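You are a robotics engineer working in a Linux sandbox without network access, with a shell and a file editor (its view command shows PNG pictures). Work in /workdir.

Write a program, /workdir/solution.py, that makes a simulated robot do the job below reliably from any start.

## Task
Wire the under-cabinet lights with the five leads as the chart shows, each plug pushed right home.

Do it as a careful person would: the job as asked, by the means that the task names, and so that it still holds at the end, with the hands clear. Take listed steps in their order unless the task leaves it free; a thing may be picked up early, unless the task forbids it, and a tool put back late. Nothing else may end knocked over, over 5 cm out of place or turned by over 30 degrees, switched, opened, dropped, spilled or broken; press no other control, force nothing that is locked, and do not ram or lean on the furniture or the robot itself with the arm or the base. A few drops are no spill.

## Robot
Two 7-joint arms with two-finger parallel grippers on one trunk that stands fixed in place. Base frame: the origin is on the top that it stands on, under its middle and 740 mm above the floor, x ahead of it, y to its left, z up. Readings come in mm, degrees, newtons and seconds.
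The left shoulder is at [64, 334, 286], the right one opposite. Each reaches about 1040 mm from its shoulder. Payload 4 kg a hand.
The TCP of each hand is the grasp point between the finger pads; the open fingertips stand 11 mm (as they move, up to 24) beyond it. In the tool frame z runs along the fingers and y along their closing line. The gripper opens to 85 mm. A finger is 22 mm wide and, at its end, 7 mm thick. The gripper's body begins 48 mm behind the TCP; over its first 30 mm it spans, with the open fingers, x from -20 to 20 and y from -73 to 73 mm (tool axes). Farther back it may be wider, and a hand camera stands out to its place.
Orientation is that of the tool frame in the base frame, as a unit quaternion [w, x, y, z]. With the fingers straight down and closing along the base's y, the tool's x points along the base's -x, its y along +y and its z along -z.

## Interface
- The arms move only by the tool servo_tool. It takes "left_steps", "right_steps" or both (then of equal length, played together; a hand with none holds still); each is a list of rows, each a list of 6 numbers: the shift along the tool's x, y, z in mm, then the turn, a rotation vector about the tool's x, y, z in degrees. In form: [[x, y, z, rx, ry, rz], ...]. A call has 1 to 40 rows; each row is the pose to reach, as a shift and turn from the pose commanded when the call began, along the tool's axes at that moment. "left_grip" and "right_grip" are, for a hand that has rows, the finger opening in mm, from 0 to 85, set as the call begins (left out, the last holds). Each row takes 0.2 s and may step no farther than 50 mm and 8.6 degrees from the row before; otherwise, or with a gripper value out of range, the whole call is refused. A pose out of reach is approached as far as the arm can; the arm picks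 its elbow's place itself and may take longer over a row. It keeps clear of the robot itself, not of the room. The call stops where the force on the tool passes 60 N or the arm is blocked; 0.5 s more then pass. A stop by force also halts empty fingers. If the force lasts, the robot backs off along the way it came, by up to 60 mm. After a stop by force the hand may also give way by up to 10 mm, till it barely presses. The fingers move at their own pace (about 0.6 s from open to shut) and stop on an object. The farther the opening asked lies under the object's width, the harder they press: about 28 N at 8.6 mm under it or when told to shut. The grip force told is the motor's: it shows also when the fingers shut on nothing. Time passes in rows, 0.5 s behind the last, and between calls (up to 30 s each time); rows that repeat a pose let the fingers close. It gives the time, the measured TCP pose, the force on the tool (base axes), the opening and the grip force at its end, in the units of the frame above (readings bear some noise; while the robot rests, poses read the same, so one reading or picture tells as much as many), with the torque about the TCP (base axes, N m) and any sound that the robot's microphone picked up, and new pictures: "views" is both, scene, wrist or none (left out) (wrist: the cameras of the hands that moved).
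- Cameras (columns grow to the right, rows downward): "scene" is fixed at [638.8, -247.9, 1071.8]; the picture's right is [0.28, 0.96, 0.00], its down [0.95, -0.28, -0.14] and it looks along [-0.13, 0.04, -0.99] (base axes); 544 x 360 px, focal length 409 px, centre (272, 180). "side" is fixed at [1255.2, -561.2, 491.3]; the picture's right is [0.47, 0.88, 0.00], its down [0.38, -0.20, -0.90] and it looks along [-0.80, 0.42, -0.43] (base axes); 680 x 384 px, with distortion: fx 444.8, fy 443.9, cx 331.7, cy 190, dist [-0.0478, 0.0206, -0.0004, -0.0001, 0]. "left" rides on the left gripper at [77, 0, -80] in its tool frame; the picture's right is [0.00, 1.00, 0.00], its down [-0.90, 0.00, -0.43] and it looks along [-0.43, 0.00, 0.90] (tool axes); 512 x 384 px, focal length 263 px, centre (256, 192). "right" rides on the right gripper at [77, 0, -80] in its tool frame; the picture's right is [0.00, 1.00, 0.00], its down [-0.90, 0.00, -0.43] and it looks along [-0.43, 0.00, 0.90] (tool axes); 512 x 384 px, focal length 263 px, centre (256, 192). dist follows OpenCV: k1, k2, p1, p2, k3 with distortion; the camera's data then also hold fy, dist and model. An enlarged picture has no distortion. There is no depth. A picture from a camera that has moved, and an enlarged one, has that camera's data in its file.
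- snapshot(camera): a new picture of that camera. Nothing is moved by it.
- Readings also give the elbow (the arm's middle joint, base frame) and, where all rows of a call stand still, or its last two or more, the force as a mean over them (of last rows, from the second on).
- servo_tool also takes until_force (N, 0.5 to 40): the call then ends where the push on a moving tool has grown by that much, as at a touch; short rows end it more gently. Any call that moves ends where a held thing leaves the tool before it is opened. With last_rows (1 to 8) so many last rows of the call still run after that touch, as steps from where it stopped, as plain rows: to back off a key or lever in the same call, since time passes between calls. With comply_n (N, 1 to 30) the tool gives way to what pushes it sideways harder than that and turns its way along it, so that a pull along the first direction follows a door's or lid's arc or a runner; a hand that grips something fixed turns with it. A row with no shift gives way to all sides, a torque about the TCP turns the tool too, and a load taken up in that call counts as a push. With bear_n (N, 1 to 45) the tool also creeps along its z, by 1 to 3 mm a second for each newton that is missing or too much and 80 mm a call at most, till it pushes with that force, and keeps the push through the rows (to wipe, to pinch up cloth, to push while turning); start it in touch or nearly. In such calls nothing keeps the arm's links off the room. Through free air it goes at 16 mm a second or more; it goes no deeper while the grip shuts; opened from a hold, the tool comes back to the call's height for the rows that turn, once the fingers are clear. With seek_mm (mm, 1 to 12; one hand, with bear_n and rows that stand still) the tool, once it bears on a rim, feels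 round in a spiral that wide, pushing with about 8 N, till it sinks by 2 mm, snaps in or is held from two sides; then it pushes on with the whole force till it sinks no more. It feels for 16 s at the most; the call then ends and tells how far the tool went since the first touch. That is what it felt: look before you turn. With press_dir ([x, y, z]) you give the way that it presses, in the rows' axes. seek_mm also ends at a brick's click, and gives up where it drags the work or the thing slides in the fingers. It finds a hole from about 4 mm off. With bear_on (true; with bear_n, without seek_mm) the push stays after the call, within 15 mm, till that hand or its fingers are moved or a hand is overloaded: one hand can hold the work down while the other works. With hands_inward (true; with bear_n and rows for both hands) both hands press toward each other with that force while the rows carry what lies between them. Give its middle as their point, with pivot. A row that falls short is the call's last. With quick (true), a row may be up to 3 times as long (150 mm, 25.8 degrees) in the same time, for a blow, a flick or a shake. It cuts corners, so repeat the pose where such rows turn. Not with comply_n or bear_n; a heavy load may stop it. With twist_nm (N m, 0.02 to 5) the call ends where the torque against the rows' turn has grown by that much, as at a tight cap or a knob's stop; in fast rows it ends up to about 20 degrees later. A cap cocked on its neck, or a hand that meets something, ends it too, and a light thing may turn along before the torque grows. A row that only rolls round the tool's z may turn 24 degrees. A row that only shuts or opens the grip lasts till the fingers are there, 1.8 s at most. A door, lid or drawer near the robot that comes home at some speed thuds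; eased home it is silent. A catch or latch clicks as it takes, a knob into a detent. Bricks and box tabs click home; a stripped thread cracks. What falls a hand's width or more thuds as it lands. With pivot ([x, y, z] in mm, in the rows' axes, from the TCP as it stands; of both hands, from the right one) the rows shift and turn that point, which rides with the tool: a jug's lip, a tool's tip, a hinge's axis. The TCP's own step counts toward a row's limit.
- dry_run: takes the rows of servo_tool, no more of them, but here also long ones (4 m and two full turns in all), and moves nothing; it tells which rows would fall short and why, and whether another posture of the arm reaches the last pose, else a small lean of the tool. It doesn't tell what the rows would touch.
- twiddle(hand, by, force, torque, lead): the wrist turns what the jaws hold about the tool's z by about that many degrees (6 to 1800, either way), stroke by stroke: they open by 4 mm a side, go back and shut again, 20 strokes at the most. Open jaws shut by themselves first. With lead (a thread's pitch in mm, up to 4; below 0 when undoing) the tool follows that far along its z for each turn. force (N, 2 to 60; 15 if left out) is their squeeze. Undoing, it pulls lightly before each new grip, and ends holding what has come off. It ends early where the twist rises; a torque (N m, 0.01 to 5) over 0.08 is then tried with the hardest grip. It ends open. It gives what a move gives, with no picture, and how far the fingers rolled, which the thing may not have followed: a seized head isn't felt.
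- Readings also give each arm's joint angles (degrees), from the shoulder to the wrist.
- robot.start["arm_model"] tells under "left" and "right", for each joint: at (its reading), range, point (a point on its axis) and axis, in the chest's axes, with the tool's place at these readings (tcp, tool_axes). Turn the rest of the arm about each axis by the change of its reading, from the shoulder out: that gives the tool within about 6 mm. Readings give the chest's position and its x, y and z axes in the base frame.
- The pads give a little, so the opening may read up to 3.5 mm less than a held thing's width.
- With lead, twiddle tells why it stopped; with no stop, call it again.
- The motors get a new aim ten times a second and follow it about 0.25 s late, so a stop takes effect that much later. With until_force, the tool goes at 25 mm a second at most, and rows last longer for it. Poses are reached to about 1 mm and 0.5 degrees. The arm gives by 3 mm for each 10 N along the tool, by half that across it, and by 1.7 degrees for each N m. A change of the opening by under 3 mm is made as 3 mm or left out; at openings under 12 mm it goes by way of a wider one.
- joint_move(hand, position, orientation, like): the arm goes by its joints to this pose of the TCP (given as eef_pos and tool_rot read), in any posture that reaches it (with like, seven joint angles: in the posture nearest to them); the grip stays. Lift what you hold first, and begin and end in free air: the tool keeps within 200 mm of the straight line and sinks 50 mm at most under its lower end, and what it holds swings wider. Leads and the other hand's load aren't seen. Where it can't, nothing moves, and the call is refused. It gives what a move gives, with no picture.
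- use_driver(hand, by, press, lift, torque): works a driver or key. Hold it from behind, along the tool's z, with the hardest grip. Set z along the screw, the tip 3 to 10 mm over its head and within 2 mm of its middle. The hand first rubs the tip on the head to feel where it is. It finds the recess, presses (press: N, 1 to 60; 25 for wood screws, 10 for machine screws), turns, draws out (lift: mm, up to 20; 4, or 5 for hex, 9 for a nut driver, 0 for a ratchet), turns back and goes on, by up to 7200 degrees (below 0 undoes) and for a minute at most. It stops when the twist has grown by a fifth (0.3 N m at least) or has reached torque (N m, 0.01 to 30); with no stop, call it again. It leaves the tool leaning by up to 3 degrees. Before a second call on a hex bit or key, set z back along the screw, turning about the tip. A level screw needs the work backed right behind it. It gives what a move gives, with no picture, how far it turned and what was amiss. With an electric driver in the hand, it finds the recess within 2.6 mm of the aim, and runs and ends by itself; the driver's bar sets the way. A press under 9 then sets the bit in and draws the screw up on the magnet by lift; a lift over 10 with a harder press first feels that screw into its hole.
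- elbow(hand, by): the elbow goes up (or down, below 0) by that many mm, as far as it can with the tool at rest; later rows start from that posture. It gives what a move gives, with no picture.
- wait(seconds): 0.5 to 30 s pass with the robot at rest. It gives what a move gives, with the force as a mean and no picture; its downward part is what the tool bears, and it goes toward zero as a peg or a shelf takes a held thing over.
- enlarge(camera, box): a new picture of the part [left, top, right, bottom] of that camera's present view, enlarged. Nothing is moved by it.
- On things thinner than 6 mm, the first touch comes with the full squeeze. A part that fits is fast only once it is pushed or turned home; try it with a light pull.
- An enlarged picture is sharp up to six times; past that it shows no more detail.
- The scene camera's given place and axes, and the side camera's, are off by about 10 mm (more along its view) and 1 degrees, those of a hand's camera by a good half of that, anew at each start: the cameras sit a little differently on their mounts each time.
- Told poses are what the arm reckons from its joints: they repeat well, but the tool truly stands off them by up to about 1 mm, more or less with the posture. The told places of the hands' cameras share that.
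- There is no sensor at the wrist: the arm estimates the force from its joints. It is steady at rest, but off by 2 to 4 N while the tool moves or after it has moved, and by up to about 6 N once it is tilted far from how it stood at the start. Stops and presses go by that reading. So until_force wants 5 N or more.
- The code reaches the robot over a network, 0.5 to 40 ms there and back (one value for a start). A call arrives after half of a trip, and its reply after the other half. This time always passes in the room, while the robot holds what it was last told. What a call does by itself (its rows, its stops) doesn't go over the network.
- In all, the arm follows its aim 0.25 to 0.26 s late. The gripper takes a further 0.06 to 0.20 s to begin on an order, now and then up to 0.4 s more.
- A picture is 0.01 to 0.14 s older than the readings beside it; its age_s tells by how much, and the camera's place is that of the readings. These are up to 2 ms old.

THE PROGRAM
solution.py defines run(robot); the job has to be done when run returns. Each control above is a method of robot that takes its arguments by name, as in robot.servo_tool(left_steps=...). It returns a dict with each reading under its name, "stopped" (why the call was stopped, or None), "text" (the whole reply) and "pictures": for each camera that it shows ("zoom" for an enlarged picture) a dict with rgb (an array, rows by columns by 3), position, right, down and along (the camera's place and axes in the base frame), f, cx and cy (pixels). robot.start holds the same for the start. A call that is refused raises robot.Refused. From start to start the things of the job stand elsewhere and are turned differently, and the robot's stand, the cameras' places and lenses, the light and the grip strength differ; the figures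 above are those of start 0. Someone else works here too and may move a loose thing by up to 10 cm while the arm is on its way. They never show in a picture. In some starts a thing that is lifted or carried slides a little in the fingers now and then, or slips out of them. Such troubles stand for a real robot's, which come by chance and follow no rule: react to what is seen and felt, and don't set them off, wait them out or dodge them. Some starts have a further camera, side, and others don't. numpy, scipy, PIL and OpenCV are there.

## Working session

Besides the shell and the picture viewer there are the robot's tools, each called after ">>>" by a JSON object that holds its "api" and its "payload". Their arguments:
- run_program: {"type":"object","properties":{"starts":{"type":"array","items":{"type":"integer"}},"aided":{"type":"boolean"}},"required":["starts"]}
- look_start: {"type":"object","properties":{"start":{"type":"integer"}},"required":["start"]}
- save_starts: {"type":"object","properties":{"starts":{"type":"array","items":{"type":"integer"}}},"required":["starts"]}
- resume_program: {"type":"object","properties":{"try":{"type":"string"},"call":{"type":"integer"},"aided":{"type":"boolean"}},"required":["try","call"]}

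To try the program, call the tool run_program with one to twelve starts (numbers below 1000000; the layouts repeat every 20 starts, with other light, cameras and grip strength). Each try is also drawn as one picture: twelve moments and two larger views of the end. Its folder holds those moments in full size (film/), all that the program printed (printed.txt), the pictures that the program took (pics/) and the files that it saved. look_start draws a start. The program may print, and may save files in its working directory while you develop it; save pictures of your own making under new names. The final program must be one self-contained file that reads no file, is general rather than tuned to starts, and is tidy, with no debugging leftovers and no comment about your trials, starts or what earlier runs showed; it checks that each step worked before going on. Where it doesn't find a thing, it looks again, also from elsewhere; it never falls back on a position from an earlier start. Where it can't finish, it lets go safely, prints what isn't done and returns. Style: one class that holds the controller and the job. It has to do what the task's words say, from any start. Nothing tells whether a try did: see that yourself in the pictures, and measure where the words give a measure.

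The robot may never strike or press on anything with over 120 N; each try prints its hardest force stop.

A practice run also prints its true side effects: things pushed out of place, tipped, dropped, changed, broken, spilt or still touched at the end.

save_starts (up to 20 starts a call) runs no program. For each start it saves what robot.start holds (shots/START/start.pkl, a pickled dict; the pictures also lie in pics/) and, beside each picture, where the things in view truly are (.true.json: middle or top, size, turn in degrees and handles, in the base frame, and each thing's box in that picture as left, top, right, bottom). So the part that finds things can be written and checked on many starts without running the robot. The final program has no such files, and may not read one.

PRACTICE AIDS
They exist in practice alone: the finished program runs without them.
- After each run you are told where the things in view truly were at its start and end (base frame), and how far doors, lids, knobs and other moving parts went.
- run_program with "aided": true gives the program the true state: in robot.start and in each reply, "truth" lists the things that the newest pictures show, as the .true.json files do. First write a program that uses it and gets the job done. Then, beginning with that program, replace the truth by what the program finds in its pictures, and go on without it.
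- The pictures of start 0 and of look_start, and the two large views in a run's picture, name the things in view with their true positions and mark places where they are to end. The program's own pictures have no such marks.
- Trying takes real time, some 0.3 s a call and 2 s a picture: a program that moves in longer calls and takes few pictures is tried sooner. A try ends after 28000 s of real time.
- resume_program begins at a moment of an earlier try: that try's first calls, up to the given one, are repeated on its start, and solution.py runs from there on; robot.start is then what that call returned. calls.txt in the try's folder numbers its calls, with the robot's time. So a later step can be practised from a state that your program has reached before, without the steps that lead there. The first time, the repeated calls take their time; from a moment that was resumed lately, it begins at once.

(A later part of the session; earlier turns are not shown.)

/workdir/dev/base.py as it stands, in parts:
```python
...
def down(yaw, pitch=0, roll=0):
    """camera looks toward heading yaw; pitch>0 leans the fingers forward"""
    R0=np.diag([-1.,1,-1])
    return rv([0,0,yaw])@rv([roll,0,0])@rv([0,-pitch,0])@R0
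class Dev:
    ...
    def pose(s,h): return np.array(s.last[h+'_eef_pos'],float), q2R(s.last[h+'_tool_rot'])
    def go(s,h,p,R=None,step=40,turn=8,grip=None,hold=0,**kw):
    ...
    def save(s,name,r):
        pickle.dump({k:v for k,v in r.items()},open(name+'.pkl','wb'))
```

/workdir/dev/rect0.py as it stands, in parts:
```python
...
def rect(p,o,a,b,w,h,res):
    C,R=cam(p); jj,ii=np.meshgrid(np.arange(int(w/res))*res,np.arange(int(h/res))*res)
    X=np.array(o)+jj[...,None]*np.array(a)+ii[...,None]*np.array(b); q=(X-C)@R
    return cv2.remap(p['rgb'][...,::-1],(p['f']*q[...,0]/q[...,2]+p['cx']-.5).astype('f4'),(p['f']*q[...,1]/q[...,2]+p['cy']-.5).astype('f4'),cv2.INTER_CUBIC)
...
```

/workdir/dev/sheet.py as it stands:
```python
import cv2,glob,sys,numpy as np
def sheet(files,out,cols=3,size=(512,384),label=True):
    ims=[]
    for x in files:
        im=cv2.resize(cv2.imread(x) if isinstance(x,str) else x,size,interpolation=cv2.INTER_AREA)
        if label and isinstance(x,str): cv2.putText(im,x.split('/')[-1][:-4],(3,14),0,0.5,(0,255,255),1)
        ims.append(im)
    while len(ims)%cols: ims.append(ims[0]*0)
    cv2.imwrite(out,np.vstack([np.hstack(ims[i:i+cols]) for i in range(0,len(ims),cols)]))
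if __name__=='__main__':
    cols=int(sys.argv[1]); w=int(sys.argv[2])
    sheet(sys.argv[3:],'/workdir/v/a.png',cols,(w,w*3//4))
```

View /workdir/v/a.png

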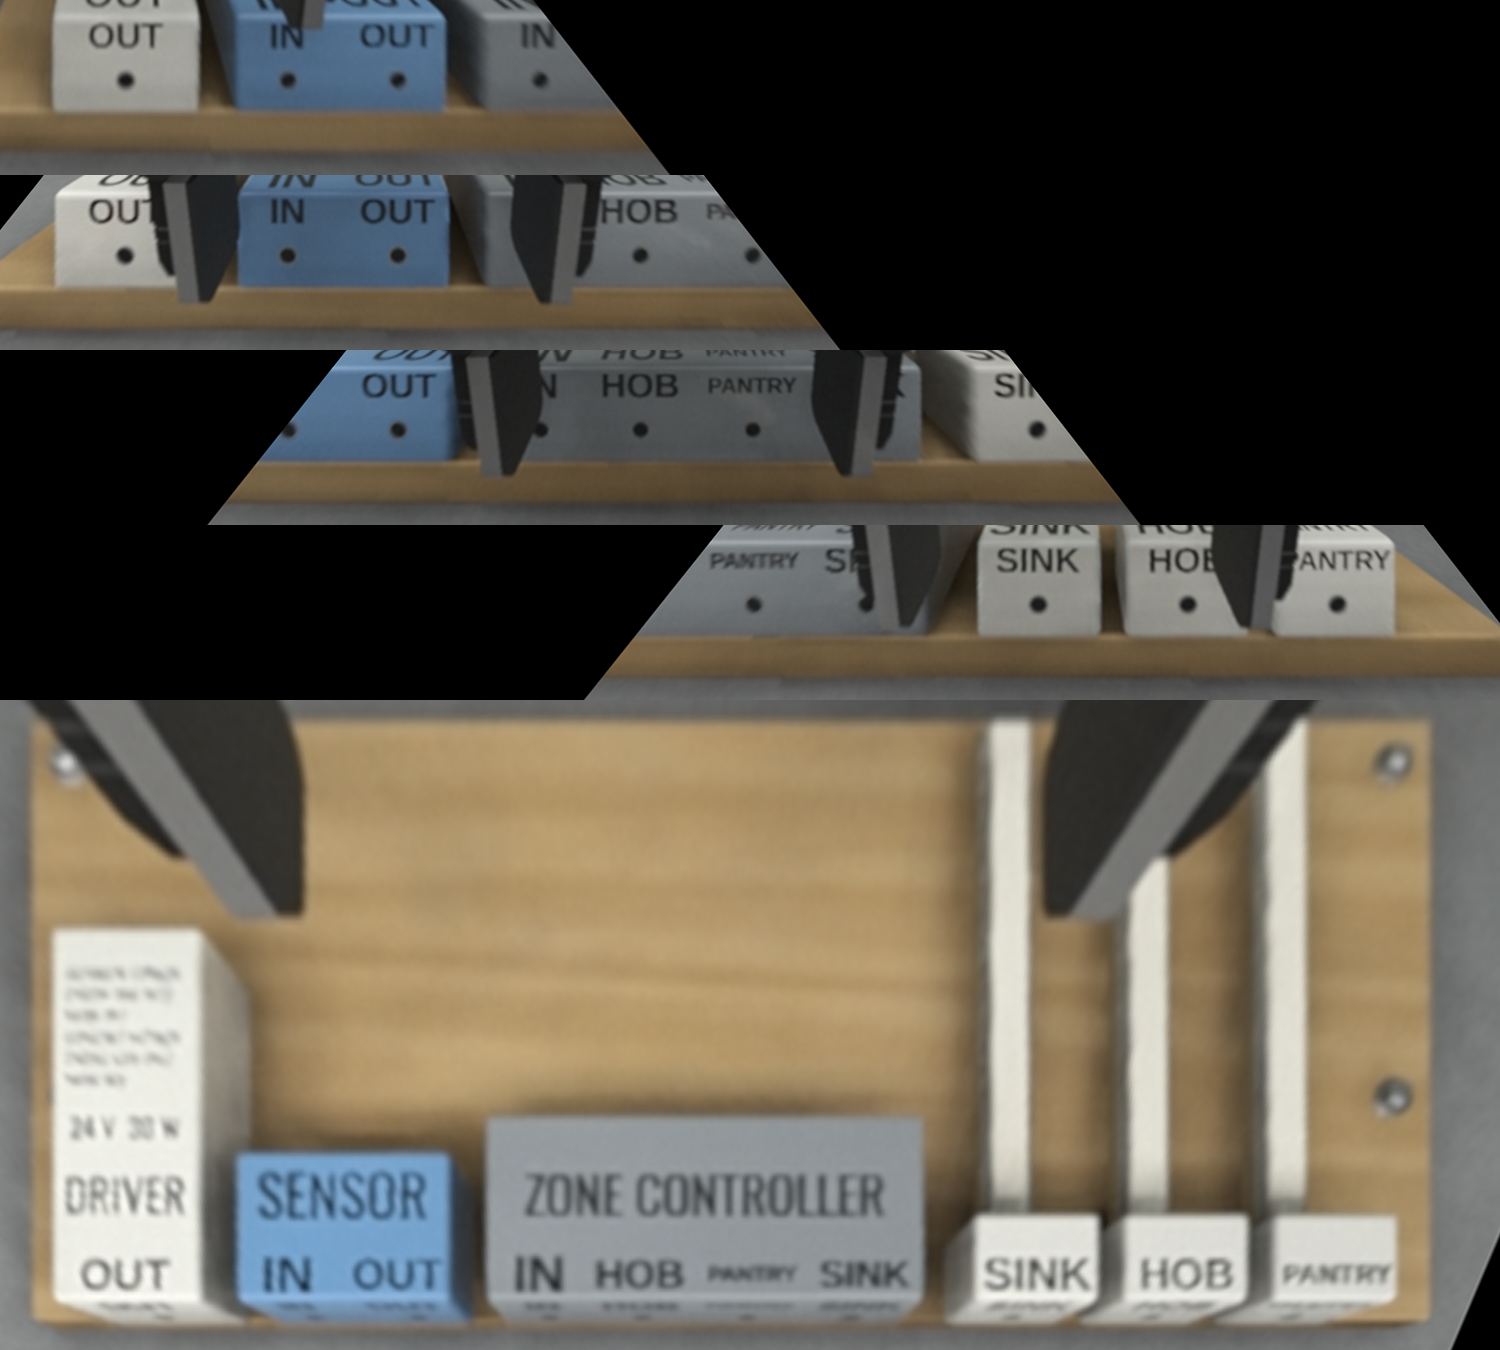

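```bash
cd /workdir; cat > dev/rect1.py <<'EOF'
from rect0 import *
L=lambda n,c='zoom':pickle.load(open(f'runs/003_start0/{n}.pkl','rb'))['pictures'][c]
rows=[]
for n,c,yaw in (('cz',[562,-152],-28),('bz',[608,-177],-28),('bz2',[562,-152],-28)):
    d=np.array([-np.sin(np.radians(yaw)),np.cos(np.radians(yaw)),0]); s=np.array([d[1],-d[0],0]); row=[]
    for z in (13,6.5):
        im=rect(L(n),np.r_[c,z]-35*d-20*s,d,s,70,40,0.1)
        for k in range(0,700,50): im[:8 if k%100 else 20,k]=(0,255,255)
        for k in range(0,400,50): im[k,:8 if k%100 else 20]=(0,255,255)
        row.append(im)
    rows.append(np.hstack(row))
cv2.imwrite('v/a.png',np.vstack(rows))
EOF
PYTHONPATH=dev python3 dev/rect1.py
cat dev/base.py > solution.py; cat >> solution.py <<'EOF'
def run(robot):
    D=Dev(robot); h='right'
    def side():
        robot.snapshot(camera='left')
    def tr(r):
        for t in r.get('truth',[]):
            if 'plug' in t['name'] : print('   ',t['name'],t['centre'],t['yaw'],t['tilt'],t['foot_top_z'])
    D.go('left',[350,150,420],down(0))
    c=np.array([562,-152,0.]); yaw=90-28; d=np.array([np.cos(np.radians(yaw)),np.sin(np.radians(yaw)),0])
    g=c-1.5*d
    D.go(h,g+[0,0,150],down(yaw),grip=35)
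    r=D.go(h,g+[0,0,60],down(yaw),hold=1,views='wrist')
    r=D.go(h,g+[0,0,26],down(yaw),step=10,hold=1,views='wrist')
    r=D.go(h,g+[0,0,26],down(yaw),grip=0,hold=5,views='wrist'); D.save('g',r)
    r=robot.enlarge(camera=h,box=[192,150,320,278]); D.save('gz',r)
    S=np.array([595.8,-110.3,33]); up=np.array([0,0,19.5])
    r=D.go(h,g+[0,0,60],down(yaw),step=10,views='wrist')
    r=robot.enlarge(camera=h,box=[192,150,320,278]); D.save('gz2',r)
    r=D.go(h,S+up+[0,-35,0],down(90),step=10,hold=2,views='both'); tr(r)
    r=robot.enlarge(camera=h,box=[192,150,320,278]); D.save('gz3',r)
    r=D.go(h,S+up+[0,-27,0],down(90),step=4,hold=2,views='wrist')
    r=robot.enlarge(camera=h,box=[192,150,320,278]); D.save('gz4',r)
    for y in (-24,-22,-20,-18,-16,-14,-12,-10):
        r=D.go(h,S+up+[0,y,0],down(90),step=2,hold=2,views='wrist')
        print([l for l in r['text'].split('\n') if not l.startswith(('left','right','chest'))])
        r=robot.enlarge(camera=h,box=[192,150,320,278])
        if abs(D.last['right_wrist_force'][1])>30: break
    p,R=D.pose(h)
    r=D.go(h,p,R,grip=35,hold=4,views='wrist')
    r=D.go(h,p+[0,-10,30],R,views='both'); tr(r)
    r=robot.enlarge(camera=h,box=[192,130,320,258])
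EOF
```

```text
Traceback (most recent call last):
  File "/workdir/dev/rect1.py", line 1, in <module>
    from rect0 import *
  File "/workdir/dev/rect0.py", line 1, in <module>
    import pickle,numpy as np,cv2
ModuleNotFoundError: No module named 'cv2'
```

View /workdir/v/a.png

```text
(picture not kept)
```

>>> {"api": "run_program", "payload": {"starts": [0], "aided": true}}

```text
start 0: the program ran to its end; ended at 30 s after 31 calls; force stops 0; side effects: none; picture: runs/005_start0/film.png
truly, at the start (base frame, mm): red lead middle [216.0, -248.0, 3.0]; red plug middle [199.0, -158.0, 7.0], turned -6.0 degrees; red plug middle [251.0, -163.0, 7.0], turned -6.0 degrees; black lead middle [395.0, -314.0, 3.0]; black plug middle [412.0, -224.0, 7.0], turned -27.0 degrees; black plug middle [458.0, -248.0, 7.0], turned -27.0 degrees; white lead middle [538.0, -254.0, 3.0]; white plug middle [562.0, -152.0, 7.0], turned -28.0 degrees; white plug middle [608.0, -177.0, 7.0], turned -28.0 degrees; white lead middle [627.0, -351.0, 3.0]; white plug middle [595.0, -252.0, 7.0], turned 3.0 degrees; white plug middle [647.0, -249.0, 7.0], turned 3.0 degrees; white lead middle [726.0, -380.0, 2.0]; white plug middle [760.0, -281.0, 7.0], turned -34.0 degrees; white plug middle [803.0, -310.0, 7.0], turned -34.0 degrees; wiring chart middle [555.0, 297.0, 133.0], turned -3.0 degrees
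truly, at the end (base frame, mm): red lead middle [216.0, -248.0, 3.0]; red plug middle [199.0, -158.0, 7.0], turned -6.0 degrees; red plug middle [251.0, -163.0, 7.0], turned -6.0 degrees; black lead middle [395.0, -314.0, 3.0]; black plug middle [412.0, -224.0, 7.0], turned -27.0 degrees; black plug middle [458.0, -248.0, 7.0], turned -27.0 degrees; white lead middle [558.0, -232.0, 11.0]; white plug middle [596.0, -122.0, 33.0], turned 0.0 degrees; white plug middle [609.0, -176.0, 7.0], turned -19.0 degrees; white lead middle [627.0, -351.0, 3.0]; white plug middle [595.0, -252.0, 7.0], turned 3.0 degrees; white plug middle [647.0, -249.0, 7.0], turned 3.0 degrees; white lead middle [726.0, -380.0, 2.0]; white plug middle [760.0, -281.0, 7.0], turned -34.0 degrees; white plug middle [803.0, -310.0, 7.0], turned -34.0 degrees; wiring chart middle [555.0, 297.0, 133.0], turned -3.0 degrees
, -2.6, -0.6] T [0.16, -0.05, -0.02] w 13.2 27.7 stop None [29.5, 50.7, 18.4, 78.4, -17.5, 53.7, -97.1]
go [ 595.8 -134.3   52.5] -> [ 595.9 -134.4   52.8] ang 0.11 F [-2.2, -1.6, -1.5] T [0.09, -0.19, 0.0] w 12.8 27.7 stop None [29.8, 50.9, 18.4, 78.3, -17.5, 53.8, -97.4]
['time: 16.9']
go [ 595.8 -132.3   52.5] -> [ 595.1 -132.2   52.4] ang 0.36 F [1.1, -1.5, -1.0] T [0.02, 0.19, 0.14] w 12.8 27.5 stop None [29.8, 50.7, 18.1, 78.6, -17.8, 53.4, -97.3]
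['time: 18.3']
go [ 595.8 -130.3   52.5] -> [ 596.3 -130.9   52.6] ang 0.58 F [0.3, -3.2, -0.6] T [-0.06, 0.06, 0.21] w 12.8 27.9 stop None [30.2, 51.1, 18.5, 77.7, -17.3, 54.2, -97.6]
['time: 19.6']
go [ 595.8 -128.3   52.5] -> [ 596.2 -130.4   52.4] ang 0.3 F [-0.6, -7.3, 0.0] T [0.11, 0.04, 0.26] w 12.8 27.5 stop None [30.3, 51.1, 18.5, 77.9, -17.5, 54.0, -98.0]
['time: 20.9']
go [ 595.8 -126.3   52.5] -> [ 595.9 -128.6   52.6] ang 0.36 F [-0.4, -10.2, -2.1] T [0.08, -0.01, 0.31] w 12.8 27.4 stop None [30.5, 51.0, 18.6, 77.9, -17.6, 53.9, -98.3]
['time: 22.4']
go [ 595.8 -124.3   52.5] -> [ 595.9 -127.3   52.7] ang 0.36 F [-2.1, -14.8, -2.4] T [0.1, -0.14, 0.28] w 12.8 27.7 stop None [30.6, 51.0, 18.5, 78.1, -17.5, 53.6, -98.1]
['time: 24.0']
go [ 595.8 -122.3   52.5] -> [ 596.  -123.2   52.7] ang 0.2 F [-2.6, -14.9, -1.1] T [-0.01, -0.26, 0.24] w 12.8 27.9 stop None [30.7, 51.2, 18.3, 77.5, -17.7, 54.1, -98.2]
['time: 25.5', 'heard: snap']
go [ 595.8 -120.3   52.5] -> [ 596.  -123.1   52.8] ang 0.33 F [-2.0, -18.8, 0.2] T [0.13, -0.15, 0.37] w 12.8 27.8 stop None [31.0, 51.3, 18.6, 77.3, -17.5, 54.3, -98.8]
['time: 26.8']
go [ 596.  -123.1   52.8] -> [ 596.  -123.2   52.8] ang 0.0 F [-0.3, -3.5, -2.7] T [0.3, -0.07, 0.25] w 34.8 0.0 stop None [31.1, 51.3, 18.7, 77.3, -17.5, 54.3, -98.8]
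go [ 596.  -133.1   82.8] -> [ 595.1 -121.7   81.8] ang 1.15 F [-2.1, -2.4, -4.3] T [0.36, -0.32, 0.13] w 34.8 0.0 stop None [30.6, 48.6, 18.6, 76.7, -17.5, 57.3, -98.5]
    red plug [199.0, -158.0, 7.0] -6.0 90 [0.0, 13.0]
    red plug [251.0, -163.0, 7.0] -6.0 90 [0.0, 13.0]
    black plug [412.0, -224.0, 7.0] -27.0 90 [0.0, 13.0]
    black plug [458.0, -248.0, 7.0] -27.0 90 [0.0, 13.0]
    white plug [596.0, -122.0, 33.0] 0.0 90 [26.0, 40.0]
    white plug [609.0, -176.0, 7.0] -19.0 90 [0.0, 13.0]
    white plug [595.0, -252.0, 7.0] 3.0 90 [0.0, 13.0]
    white plug [647.0, -249.0, 7.0] 3.0 90 [0.0, 13.0]
    white plug [760.0, -281.0, 7.0] -34.0 90 [0.0, 13.0]
    white plug [803.0, -310.0, 7.0] -34.0 90 [0.0, 13.0]
```

```bash
cd /workdir; R=$(ls -d runs/* | tail -1); cut -c1-190 $R/printed.txt; python3 dev/sheet.py 4 380 $(ls $R/pics/*_right.png $R/pics/*zoom.png | sed -n 2,100p)
```

```text
go [350 150 420] -> [350.3 149.8 420.6] ang 0.16 F [-0.1, 0.7, 1.3] T [0.02, -0.05, -0.07] w 85.2 0.1 stop None [33.5, 3.8, 2.0, 81.7, -0.1, 94.5, 148.6]
go [ 561.3 -153.3  150. ] -> [ 560.8 -154.1  151.1] ang 0.15 F [-2.9, -2.0, -4.2] T [0.12, -0.34, 0.06] w 34.8 0.1 stop None [35.5, 39.5, 28.1, 83.1, -19.8, 62.1, -121.5]
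go [ 561.3 -153.3   60. ] -> [ 561.6 -152.4   59.5] ang 0.15 F [-0.4, -0.7, -1.9] T [-0.02, -0.09, 0.16] w 34.8 0.2 stop None [34.1, 47.2, 25.2, 87.5, -23.7, 50.9, -118.7]
go [ 561.3 -153.3   26. ] -> [ 561.1 -153.2   25.9] ang 0.15 F [-2.6, -0.3, -1.9] T [-0.05, -0.3, 0.16] w 34.8 0.1 stop None [33.3, 50.3, 23.9, 88.5, -25.2, 46.9, -117.5]
go [ 561.3 -153.3   26. ] -> [ 561.1 -153.1   26.2] ang 0.42 F [-2.3, -0.8, -1.6] T [0.03, -0.27, 0.19] w 12.8 28.0 stop None [33.4, 50.2, 24.0, 88.5, -25.4, 46.9, -117.8]
go [ 561.3 -153.3   60. ] -> [ 561.6 -154.3   59.8] ang 0.47 F [-1.8, -0.8, -2.6] T [0.19, -0.26, 0.08] w 12.8 27.9 stop None [33.9, 46.8, 25.2, 88.3, -24.0, 49.9, -118.1]
go [ 595.8 -145.3   52.5] -> [ 595.9 -145.    51.9] ang 0.11 F [-1.5, -3.2, -1.2] T [0.36, -0.05, -0.01] w 13.2 27.9 stop None [28.8, 50.5, 18.3, 79.2, -17.5, 53.2, -96.3]
    red plug [199.0, -158.0, 7.0] -6.0 90 [0.0, 13.0]
    red plug [251.0, -163.0, 7.0] -6.0 90 [0.0, 13.0]
    black plug [412.0, -224.0, 7.0] -27.0 90 [0.0, 13.0]
    black plug [458.0, -248.0, 7.0] -27.0 90 [0.0, 13.0]
    white plug [596.0, -144.0, 32.0] 0.0 90 [26.0, 39.0]
    white plug [609.0, -176.0, 7.0] -20.0 90 [0.0, 13.0]
    white plug [595.0, -252.0, 7.0] 3.0 90 [0.0, 13.0]
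    white plug [647.0, -249.0, 7.0] 3.0 90 [0.0, 13.0]
    white plug [760.0, -281.0, 7.0] -34.0 90 [0.0, 13.0]
    white plug [803.0, -310.0, 7.0] -34.0 90 [0.0, 13.0]
go [ 595.8 -137.3   52.5] -> [ 596.  -137.5   52.9] ang 0.11 F [-1.4, -2.6, -0.6] T [0.16, -0.05, -0.02] w 13.2 27.7 stop None [29.5, 50.7, 18.4, 78.4, -17.5, 53.7, -97.1]
go [ 595.8 -134.3   52.5] -> [ 595.9 -134.4   52.8] ang 0.11 F [-2.2, -1.6, -1.5] T [0.09, -0.19, 0.0] w 12.8 27.7 stop None [29.8, 50.9, 18.4, 78.3, -17.5, 53.8, -97.4]
['time: 16.9']
go [ 595.8 -132.3   52.5] -> [ 595.1 -132.2   52.4] ang 0.36 F [1.1, -1.5, -1.0] T [0.02, 0.19, 0.14] w 12.8 27.5 stop None [29.8, 50.7, 18.1, 78.6, -17.8, 53.4, -97.3]
['time: 18.3']
go [ 595.8 -130.3   52.5] -> [ 596.3 -130.9   52.6] ang 0.58 F [0.3, -3.2, -0.6] T [-0.06, 0.06, 0.21] w 12.8 27.9 stop None [30.2, 51.1, 18.5, 77.7, -17.3, 54.2, -97.6]
['time: 19.6']
go [ 595.8 -128.3   52.5] -> [ 596.2 -130.4   52.4] ang 0.3 F [-0.6, -7.3, 0.0] T [0.11, 0.04, 0.26] w 12.8 27.5 stop None [30.3, 51.1, 18.5, 77.9, -17.5, 54.0, -98.0]
['time: 20.9']
go [ 595.8 -126.3   52.5] -> [ 595.9 -128.6   52.6] ang 0.36 F [-0.4, -10.2, -2.1] T [0.08, -0.01, 0.31] w 12.8 27.4 stop None [30.5, 51.0, 18.6, 77.9, -17.6, 53.9, -98.3]
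['time: 22.4']
go [ 595.8 -124.3   52.5] -> [ 595.9 -127.3   52.7] ang 0.36 F [-2.1, -14.8, -2.4] T [0.1, -0.14, 0.28] w 12.8 27.7 stop None [30.6, 51.0, 18.5, 78.1, -17.5, 53.6, -98.1]
['time: 24.0']
go [ 595.8 -122.3   52.5] -> [ 596.  -123.2   52.7] ang 0.2 F [-2.6, -14.9, -1.1] T [-0.01, -0.26, 0.24] w 12.8 27.9 stop None [30.7, 51.2, 18.3, 77.5, -17.7, 54.1, -98.2]
['time: 25.5', 'heard: snap']
go [ 595.8 -120.3   52.5] -> [ 596.  -123.1   52.8] ang 0.33 F [-2.0, -18.8, 0.2] T [0.13, -0.15, 0.37] w 12.8 27.8 stop None [31.0, 51.3, 18.6, 77.3, -17.5, 54.3, -98.8]
['time: 26.8']
go [ 596.  -123.1   52.8] -> [ 596.  -123.2   52.8] ang 0.0 F [-0.3, -3.5, -2.7] T [0.3, -0.07, 0.25] w 34.8 0.0 stop None [31.1, 51.3, 18.7, 77.3, -17.5, 54.3, -98.8]
go [ 596.  -133.1   82.8] -> [ 595.1 -121.7   81.8] ang 1.15 F [-2.1, -2.4, -4.3] T [0.36, -0.32, 0.13] w 34.8 0.0 stop None [30.6, 48.6, 18.6, 76.7, -17.5, 57.3, -98.5]
    red plug [199.0, -158.0, 7.0] -6.0 90 [0.0, 13.0]
    red plug [251.0, -163.0, 7.0] -6.0 90 [0.0, 13.0]
    black plug [412.0, -224.0, 7.0] -27.0 90 [0.0, 13.0]
    black plug [458.0, -248.0, 7.0] -27.0 90 [0.0, 13.0]
    white plug [596.0, -122.0, 33.0] 0.0 90 [26.0, 40.0]
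    white plug [609.0, -176.0, 7.0] -19.0 90 [0.0, 13.0]
    white plug [595.0, -252.0, 7.0] 3.0 90 [0.0, 13.0]
    white plug [647.0, -249.0, 7.0] 3.0 90 [0.0, 13.0]
    white plug [760.0, -281.0, 7.0] -34.0 90 [0.0, 13.0]
    white plug [803.0, -310.0, 7.0] -34.0 90 [0.0, 13.0]
```

View /workdir/v/a.png

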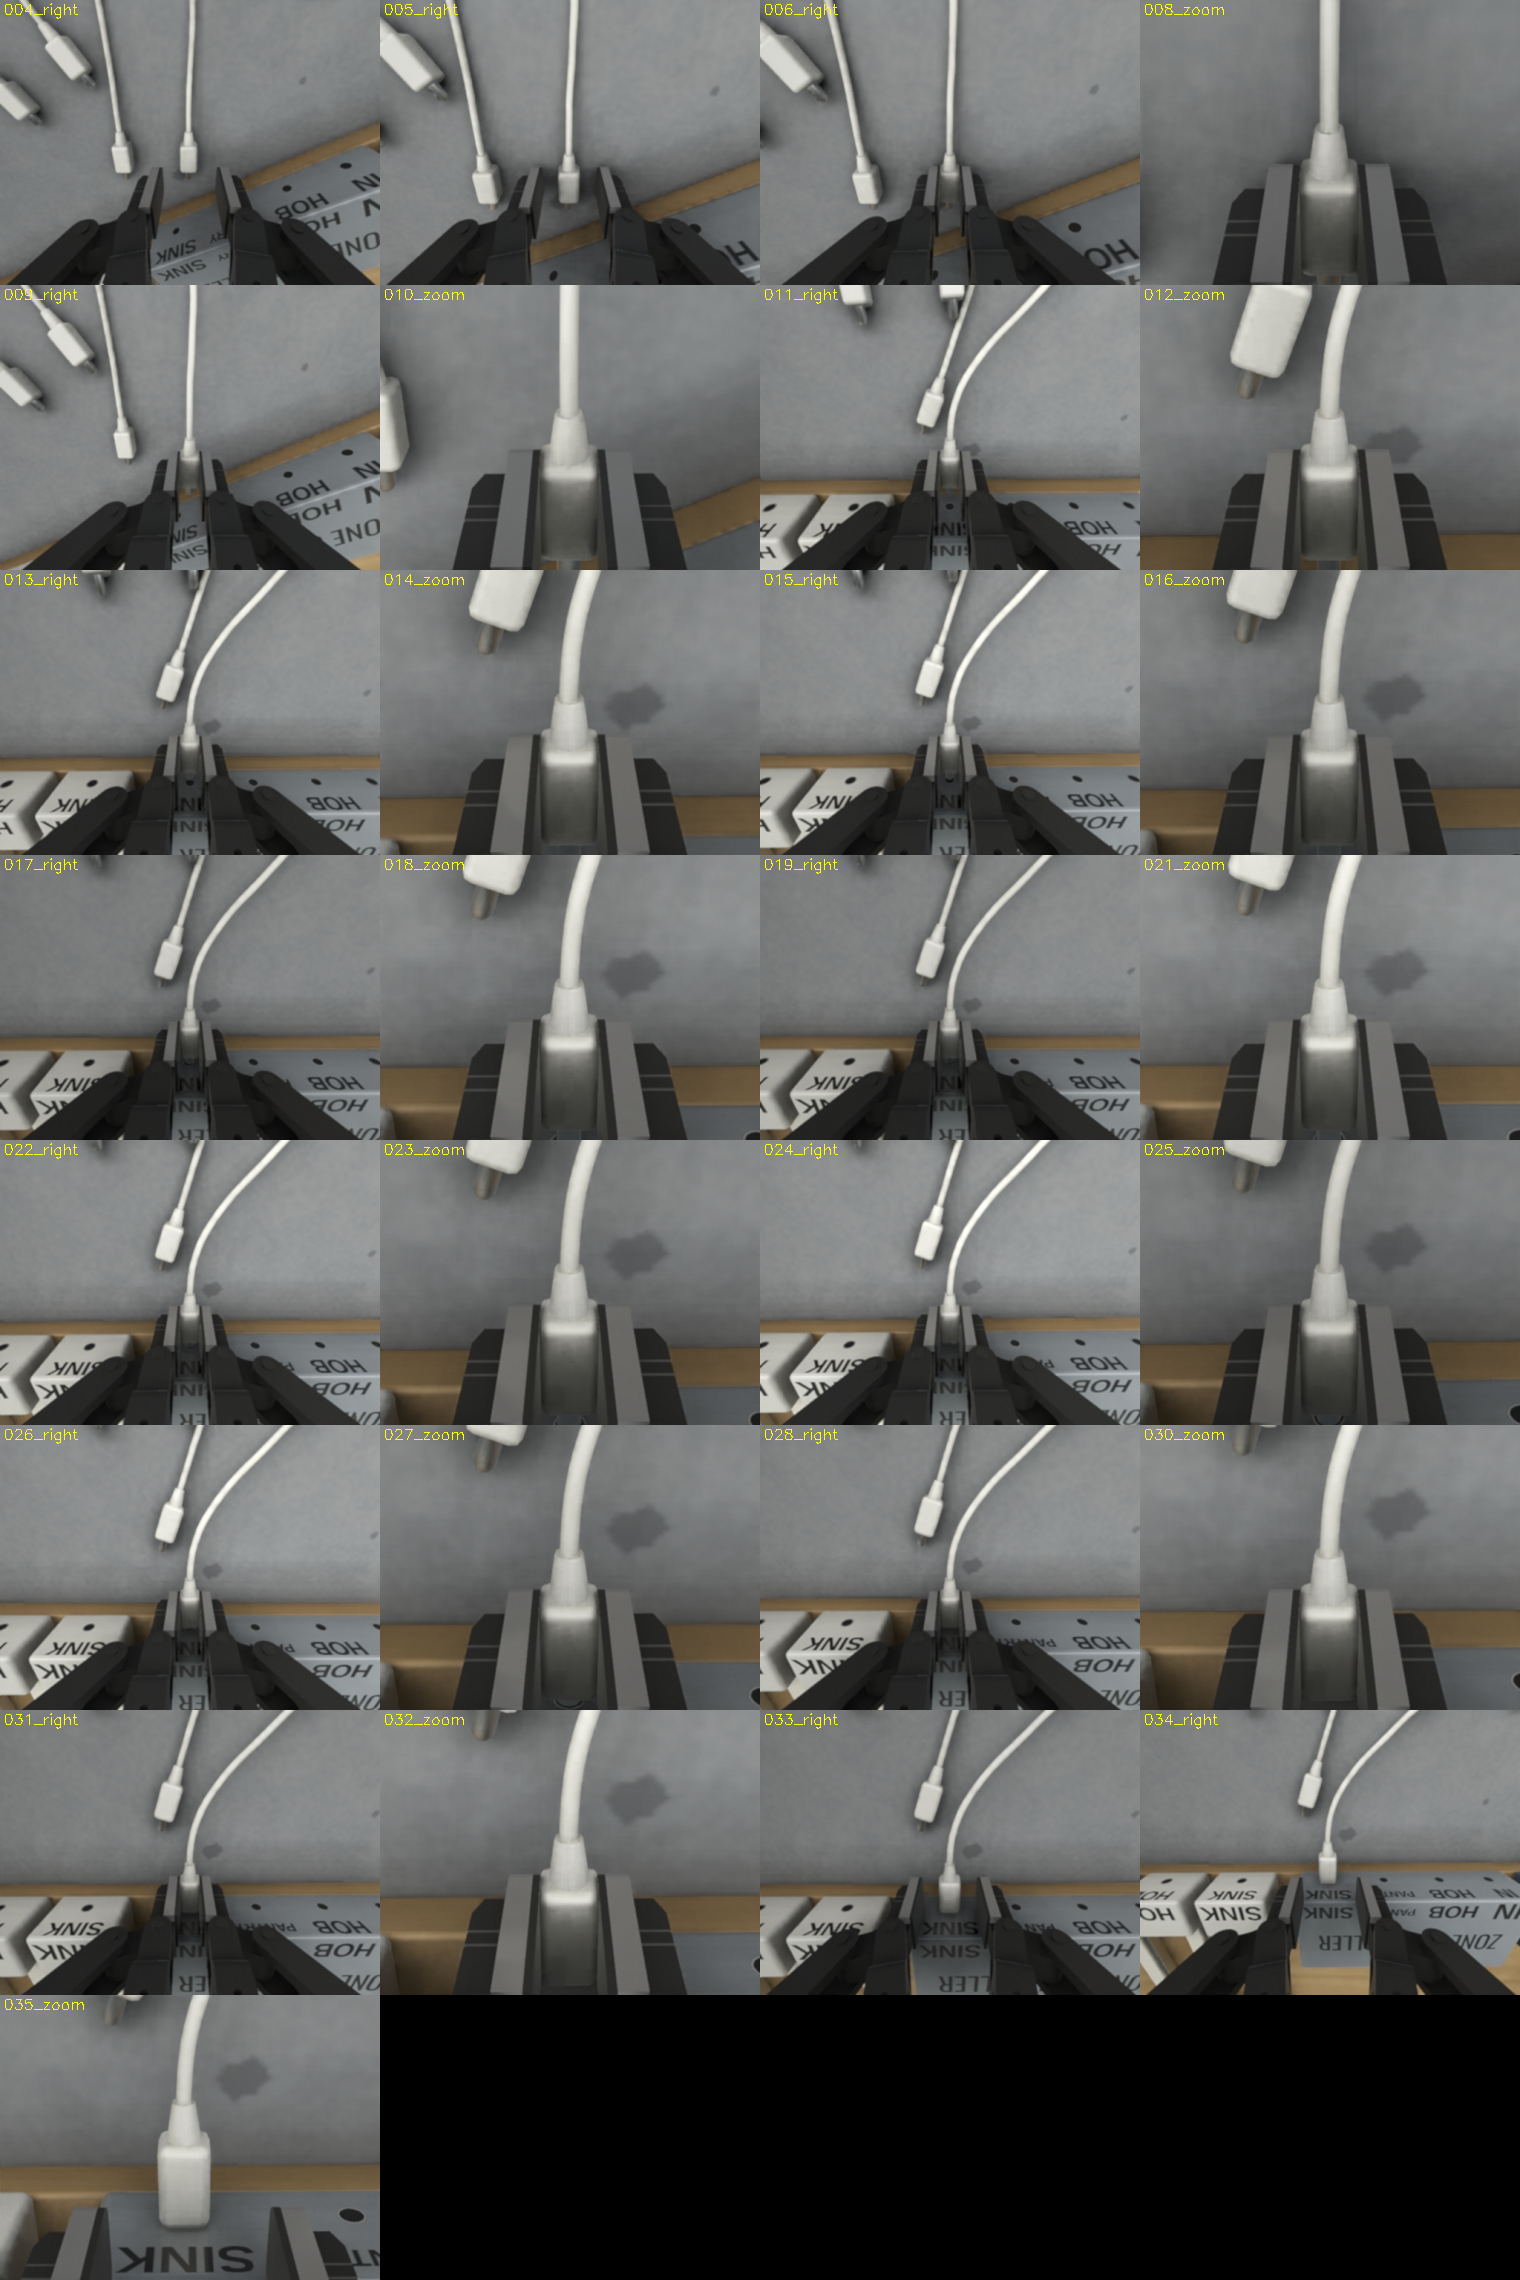

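```bash
cd /workdir; sed -i 's#v/a.png#v/b.png#' dev/rect1.py; python3 dev/rect1.py
```

```text
(no output)
```

View /workdir/v/b.png

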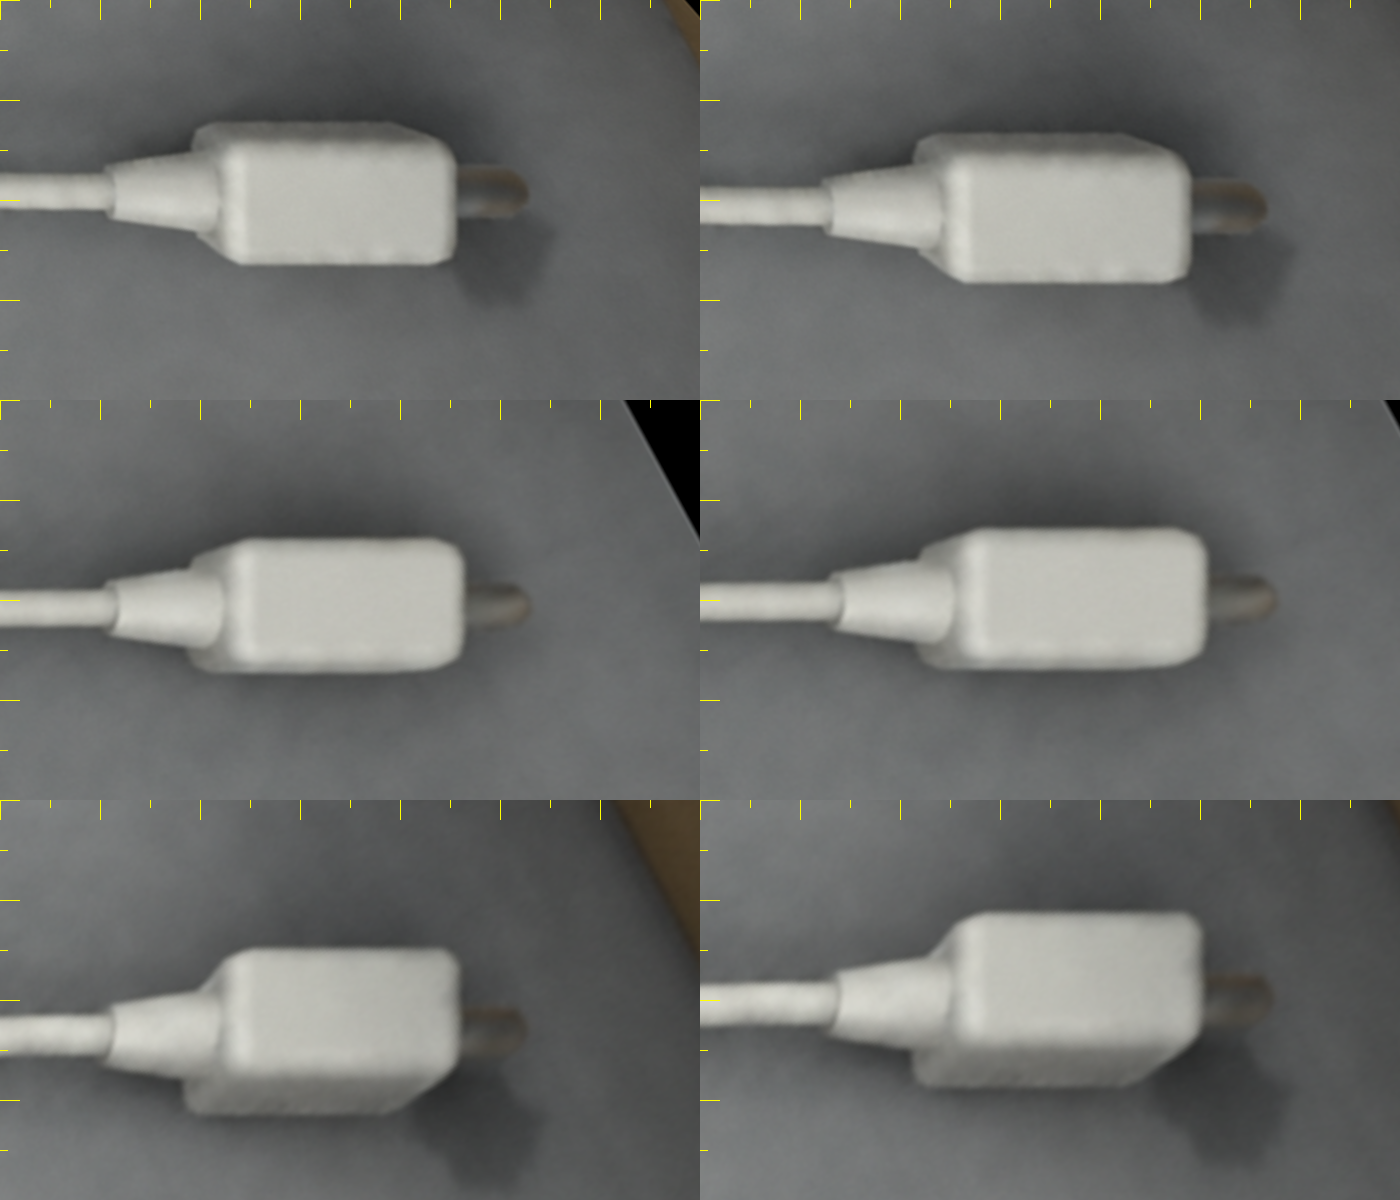

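```bash
cd /workdir; cat > dev/base.py <<'EOF'
import numpy as np, cv2, pickle, time
from scipy.spatial.transform import Rotation as Rot

def q2R(q): return Rot.from_quat([q[1],q[2],q[3],q[0]]).as_matrix()
def rv(v): return Rot.from_rotvec(np.radians(v)).as_matrix()
def down(yaw, pitch=0, roll=0):
    R0=np.diag([-1.,1,-1])
    return rv([0,0,yaw])@rv([roll,0,0])@rv([0,-pitch,0])@R0
def extra(r): return [l for l in r['text'].split('\n') if not l.startswith(('left_','right_','chest','right joints','left joints'))]
class Dev:
    def __init__(s,robot):
        s.r=robot; s.last=robot.start; s.cmd={h:s.pose(h) for h in ('left','right')}
    def pose(s,h): return np.array(s.last[h+'_eef_pos'],float), q2R(s.last[h+'_tool_rot'])
    def row(s,h,p,R):
        p0,R0=s.cmd[h]
        return np.r_[R0.T@(np.array(p,float)-p0),np.degrees(Rot.from_matrix(R0.T@R).as_rotvec())]
    def go(s,h,p,R=None,step=40,turn=8,grip=None,hold=0,**kw):
        if R is None: R=s.cmd[h][1]
        x=s.row(h,p,R)
        n=int(max(1,np.ceil(np.linalg.norm(x[:3])/step),np.ceil(np.linalg.norm(x[3:])/turn)))
        rows=[list(x*(i+1)/n) for i in range(n)]
        rows+= [rows[-1]]*hold
        a={h+'_steps':[[float(x) for x in r] for r in rows]}
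        if grip is not None: a[h+'_grip']=grip
        s.last=s.r.servo_tool(**a,**kw)
        p1,R1=s.pose(h); s.cmd[h]=(np.array(p,float),R)
        if s.last['stopped'] or 'bear_n' in kw: s.cmd[h]=(p1,R)
        print('go',np.round(p,1),'->',p1,'ang',np.round(np.degrees(Rot.from_matrix(R1.T@R).magnitude()),2),'F',s.last[h+'_wrist_force'],'w',s.last[h+'_gripper_width'],extra(s.last))
        return s.last
    def save(s,name,r):
        pickle.dump({k:v for k,v in r.items()},open(name+'.pkl','wb'))
def tr(r,near=None):
    for t in r.get('truth',[]):
        if 'plug' in t['name'] and (near is None or np.linalg.norm(np.array(t['centre'])-near)<40): print('   ',t['name'],t['centre'],t['yaw'],t['tilt'],t['foot_top_z'])
EOF
cat dev/base.py > solution.py; cat >> solution.py <<'EOF'
def run(robot):
    D=Dev(robot); h='right'
    D.go('left',[350,150,420],down(0))
    for tgt in ([([500,-200,100],down(90)),([871,-189,26],down(122)),([600,-140,50],down(90))],[([400,-200,100],down(90)),([199,-158,26],down(84)),([300,-140,50],down(90))],[([500,-200,100],down(90))],[([500,-200,100],down(-90))]):
        r=robot.dry_run(right_steps=[[float(x) for x in D.row(h,p,R)] for p,R in tgt]); print({k:v for k,v in r.items() if k!='pictures'})
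    c=np.array([562,-152,0.]); yaw=90-28; d=np.array([np.cos(np.radians(yaw)),np.sin(np.radians(yaw)),0])
    g=c-3*d
    D.go(h,g+[0,0,150],down(yaw),grip=30)
    r=D.go(h,g+[0,0,26],down(yaw),step=20,hold=1)
    r=D.go(h,g+[0,0,26],down(yaw),grip=0,hold=4)
    S=np.array([595.8,-110.3,33]); up=np.array([0,0,19.5])
    r=D.go(h,g+[0,0,60],down(yaw),step=10)
    for off in ([0,0,0],[1,0,0],[2,0,0],[3,0,0],[0,0,1],[0,0,2],[0,0,3],[0,0,-2],[-2,0,0]):
        print('off',off)
        r=D.go(h,S+up+off+[0,-31,0],down(90),step=10,hold=1)
        r=D.go(h,S+up+off+[0,-12,0],down(90),step=1.5,until_force=7)
    off=np.array([2.5,0,2.5])
    r=D.go(h,S+up+off+[0,-31,0],down(90),step=10,hold=1)
    r=D.go(h,S+up+off+[0,-12,0],down(90),step=1.5,until_force=6)
    p,R=D.cmd[h]
    r=D.go(h,p,R,hold=5,bear_n=25,seek_mm=6,press_dir=[-1,0,0],views='wrist'); tr(r,S)
    p,R=D.cmd[h]
    r=D.go(h,p,R,hold=2)
    r=D.go(h,p,R,grip=30,hold=4)
    r=D.go(h,p+[0,0,40],R,views='wrist'); tr(r,S)
    # second: plain fast push on the black plug
    c=np.array([412,-224,0.]); yaw=90-27; d=np.array([np.cos(np.radians(yaw)),np.sin(np.radians(yaw)),0])
    g=c-3*d
    D.go(h,g+[0,0,100],down(yaw),grip=30)
    r=D.go(h,g+[0,0,26],down(yaw),step=20,hold=1)
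    r=D.go(h,g+[0,0,26],down(yaw),grip=0,hold=4)
    r=robot.enlarge(camera=h,box=[192,185,320,290])
    r=D.go(h,g+[0,0,60],down(yaw),step=10)
    S=np.array([409,-110.3,33])
    r=D.go(h,S+up+[0,-31,0],down(90),step=10,hold=1)
    r=robot.enlarge(camera=h,box=[192,185,320,290])
    r=D.go(h,S+up+[0,5,0],down(90),step=1.5,until_force=28,views='wrist'); tr(r,S)
    p,R=D.cmd[h]
    r=D.go(h,p,R,hold=2)
    r=D.go(h,p,R,grip=30,hold=4)
    r=D.go(h,p+[0,0,40],R,views='wrist'); tr(r,S)
EOF
```

```text
(no output)
```

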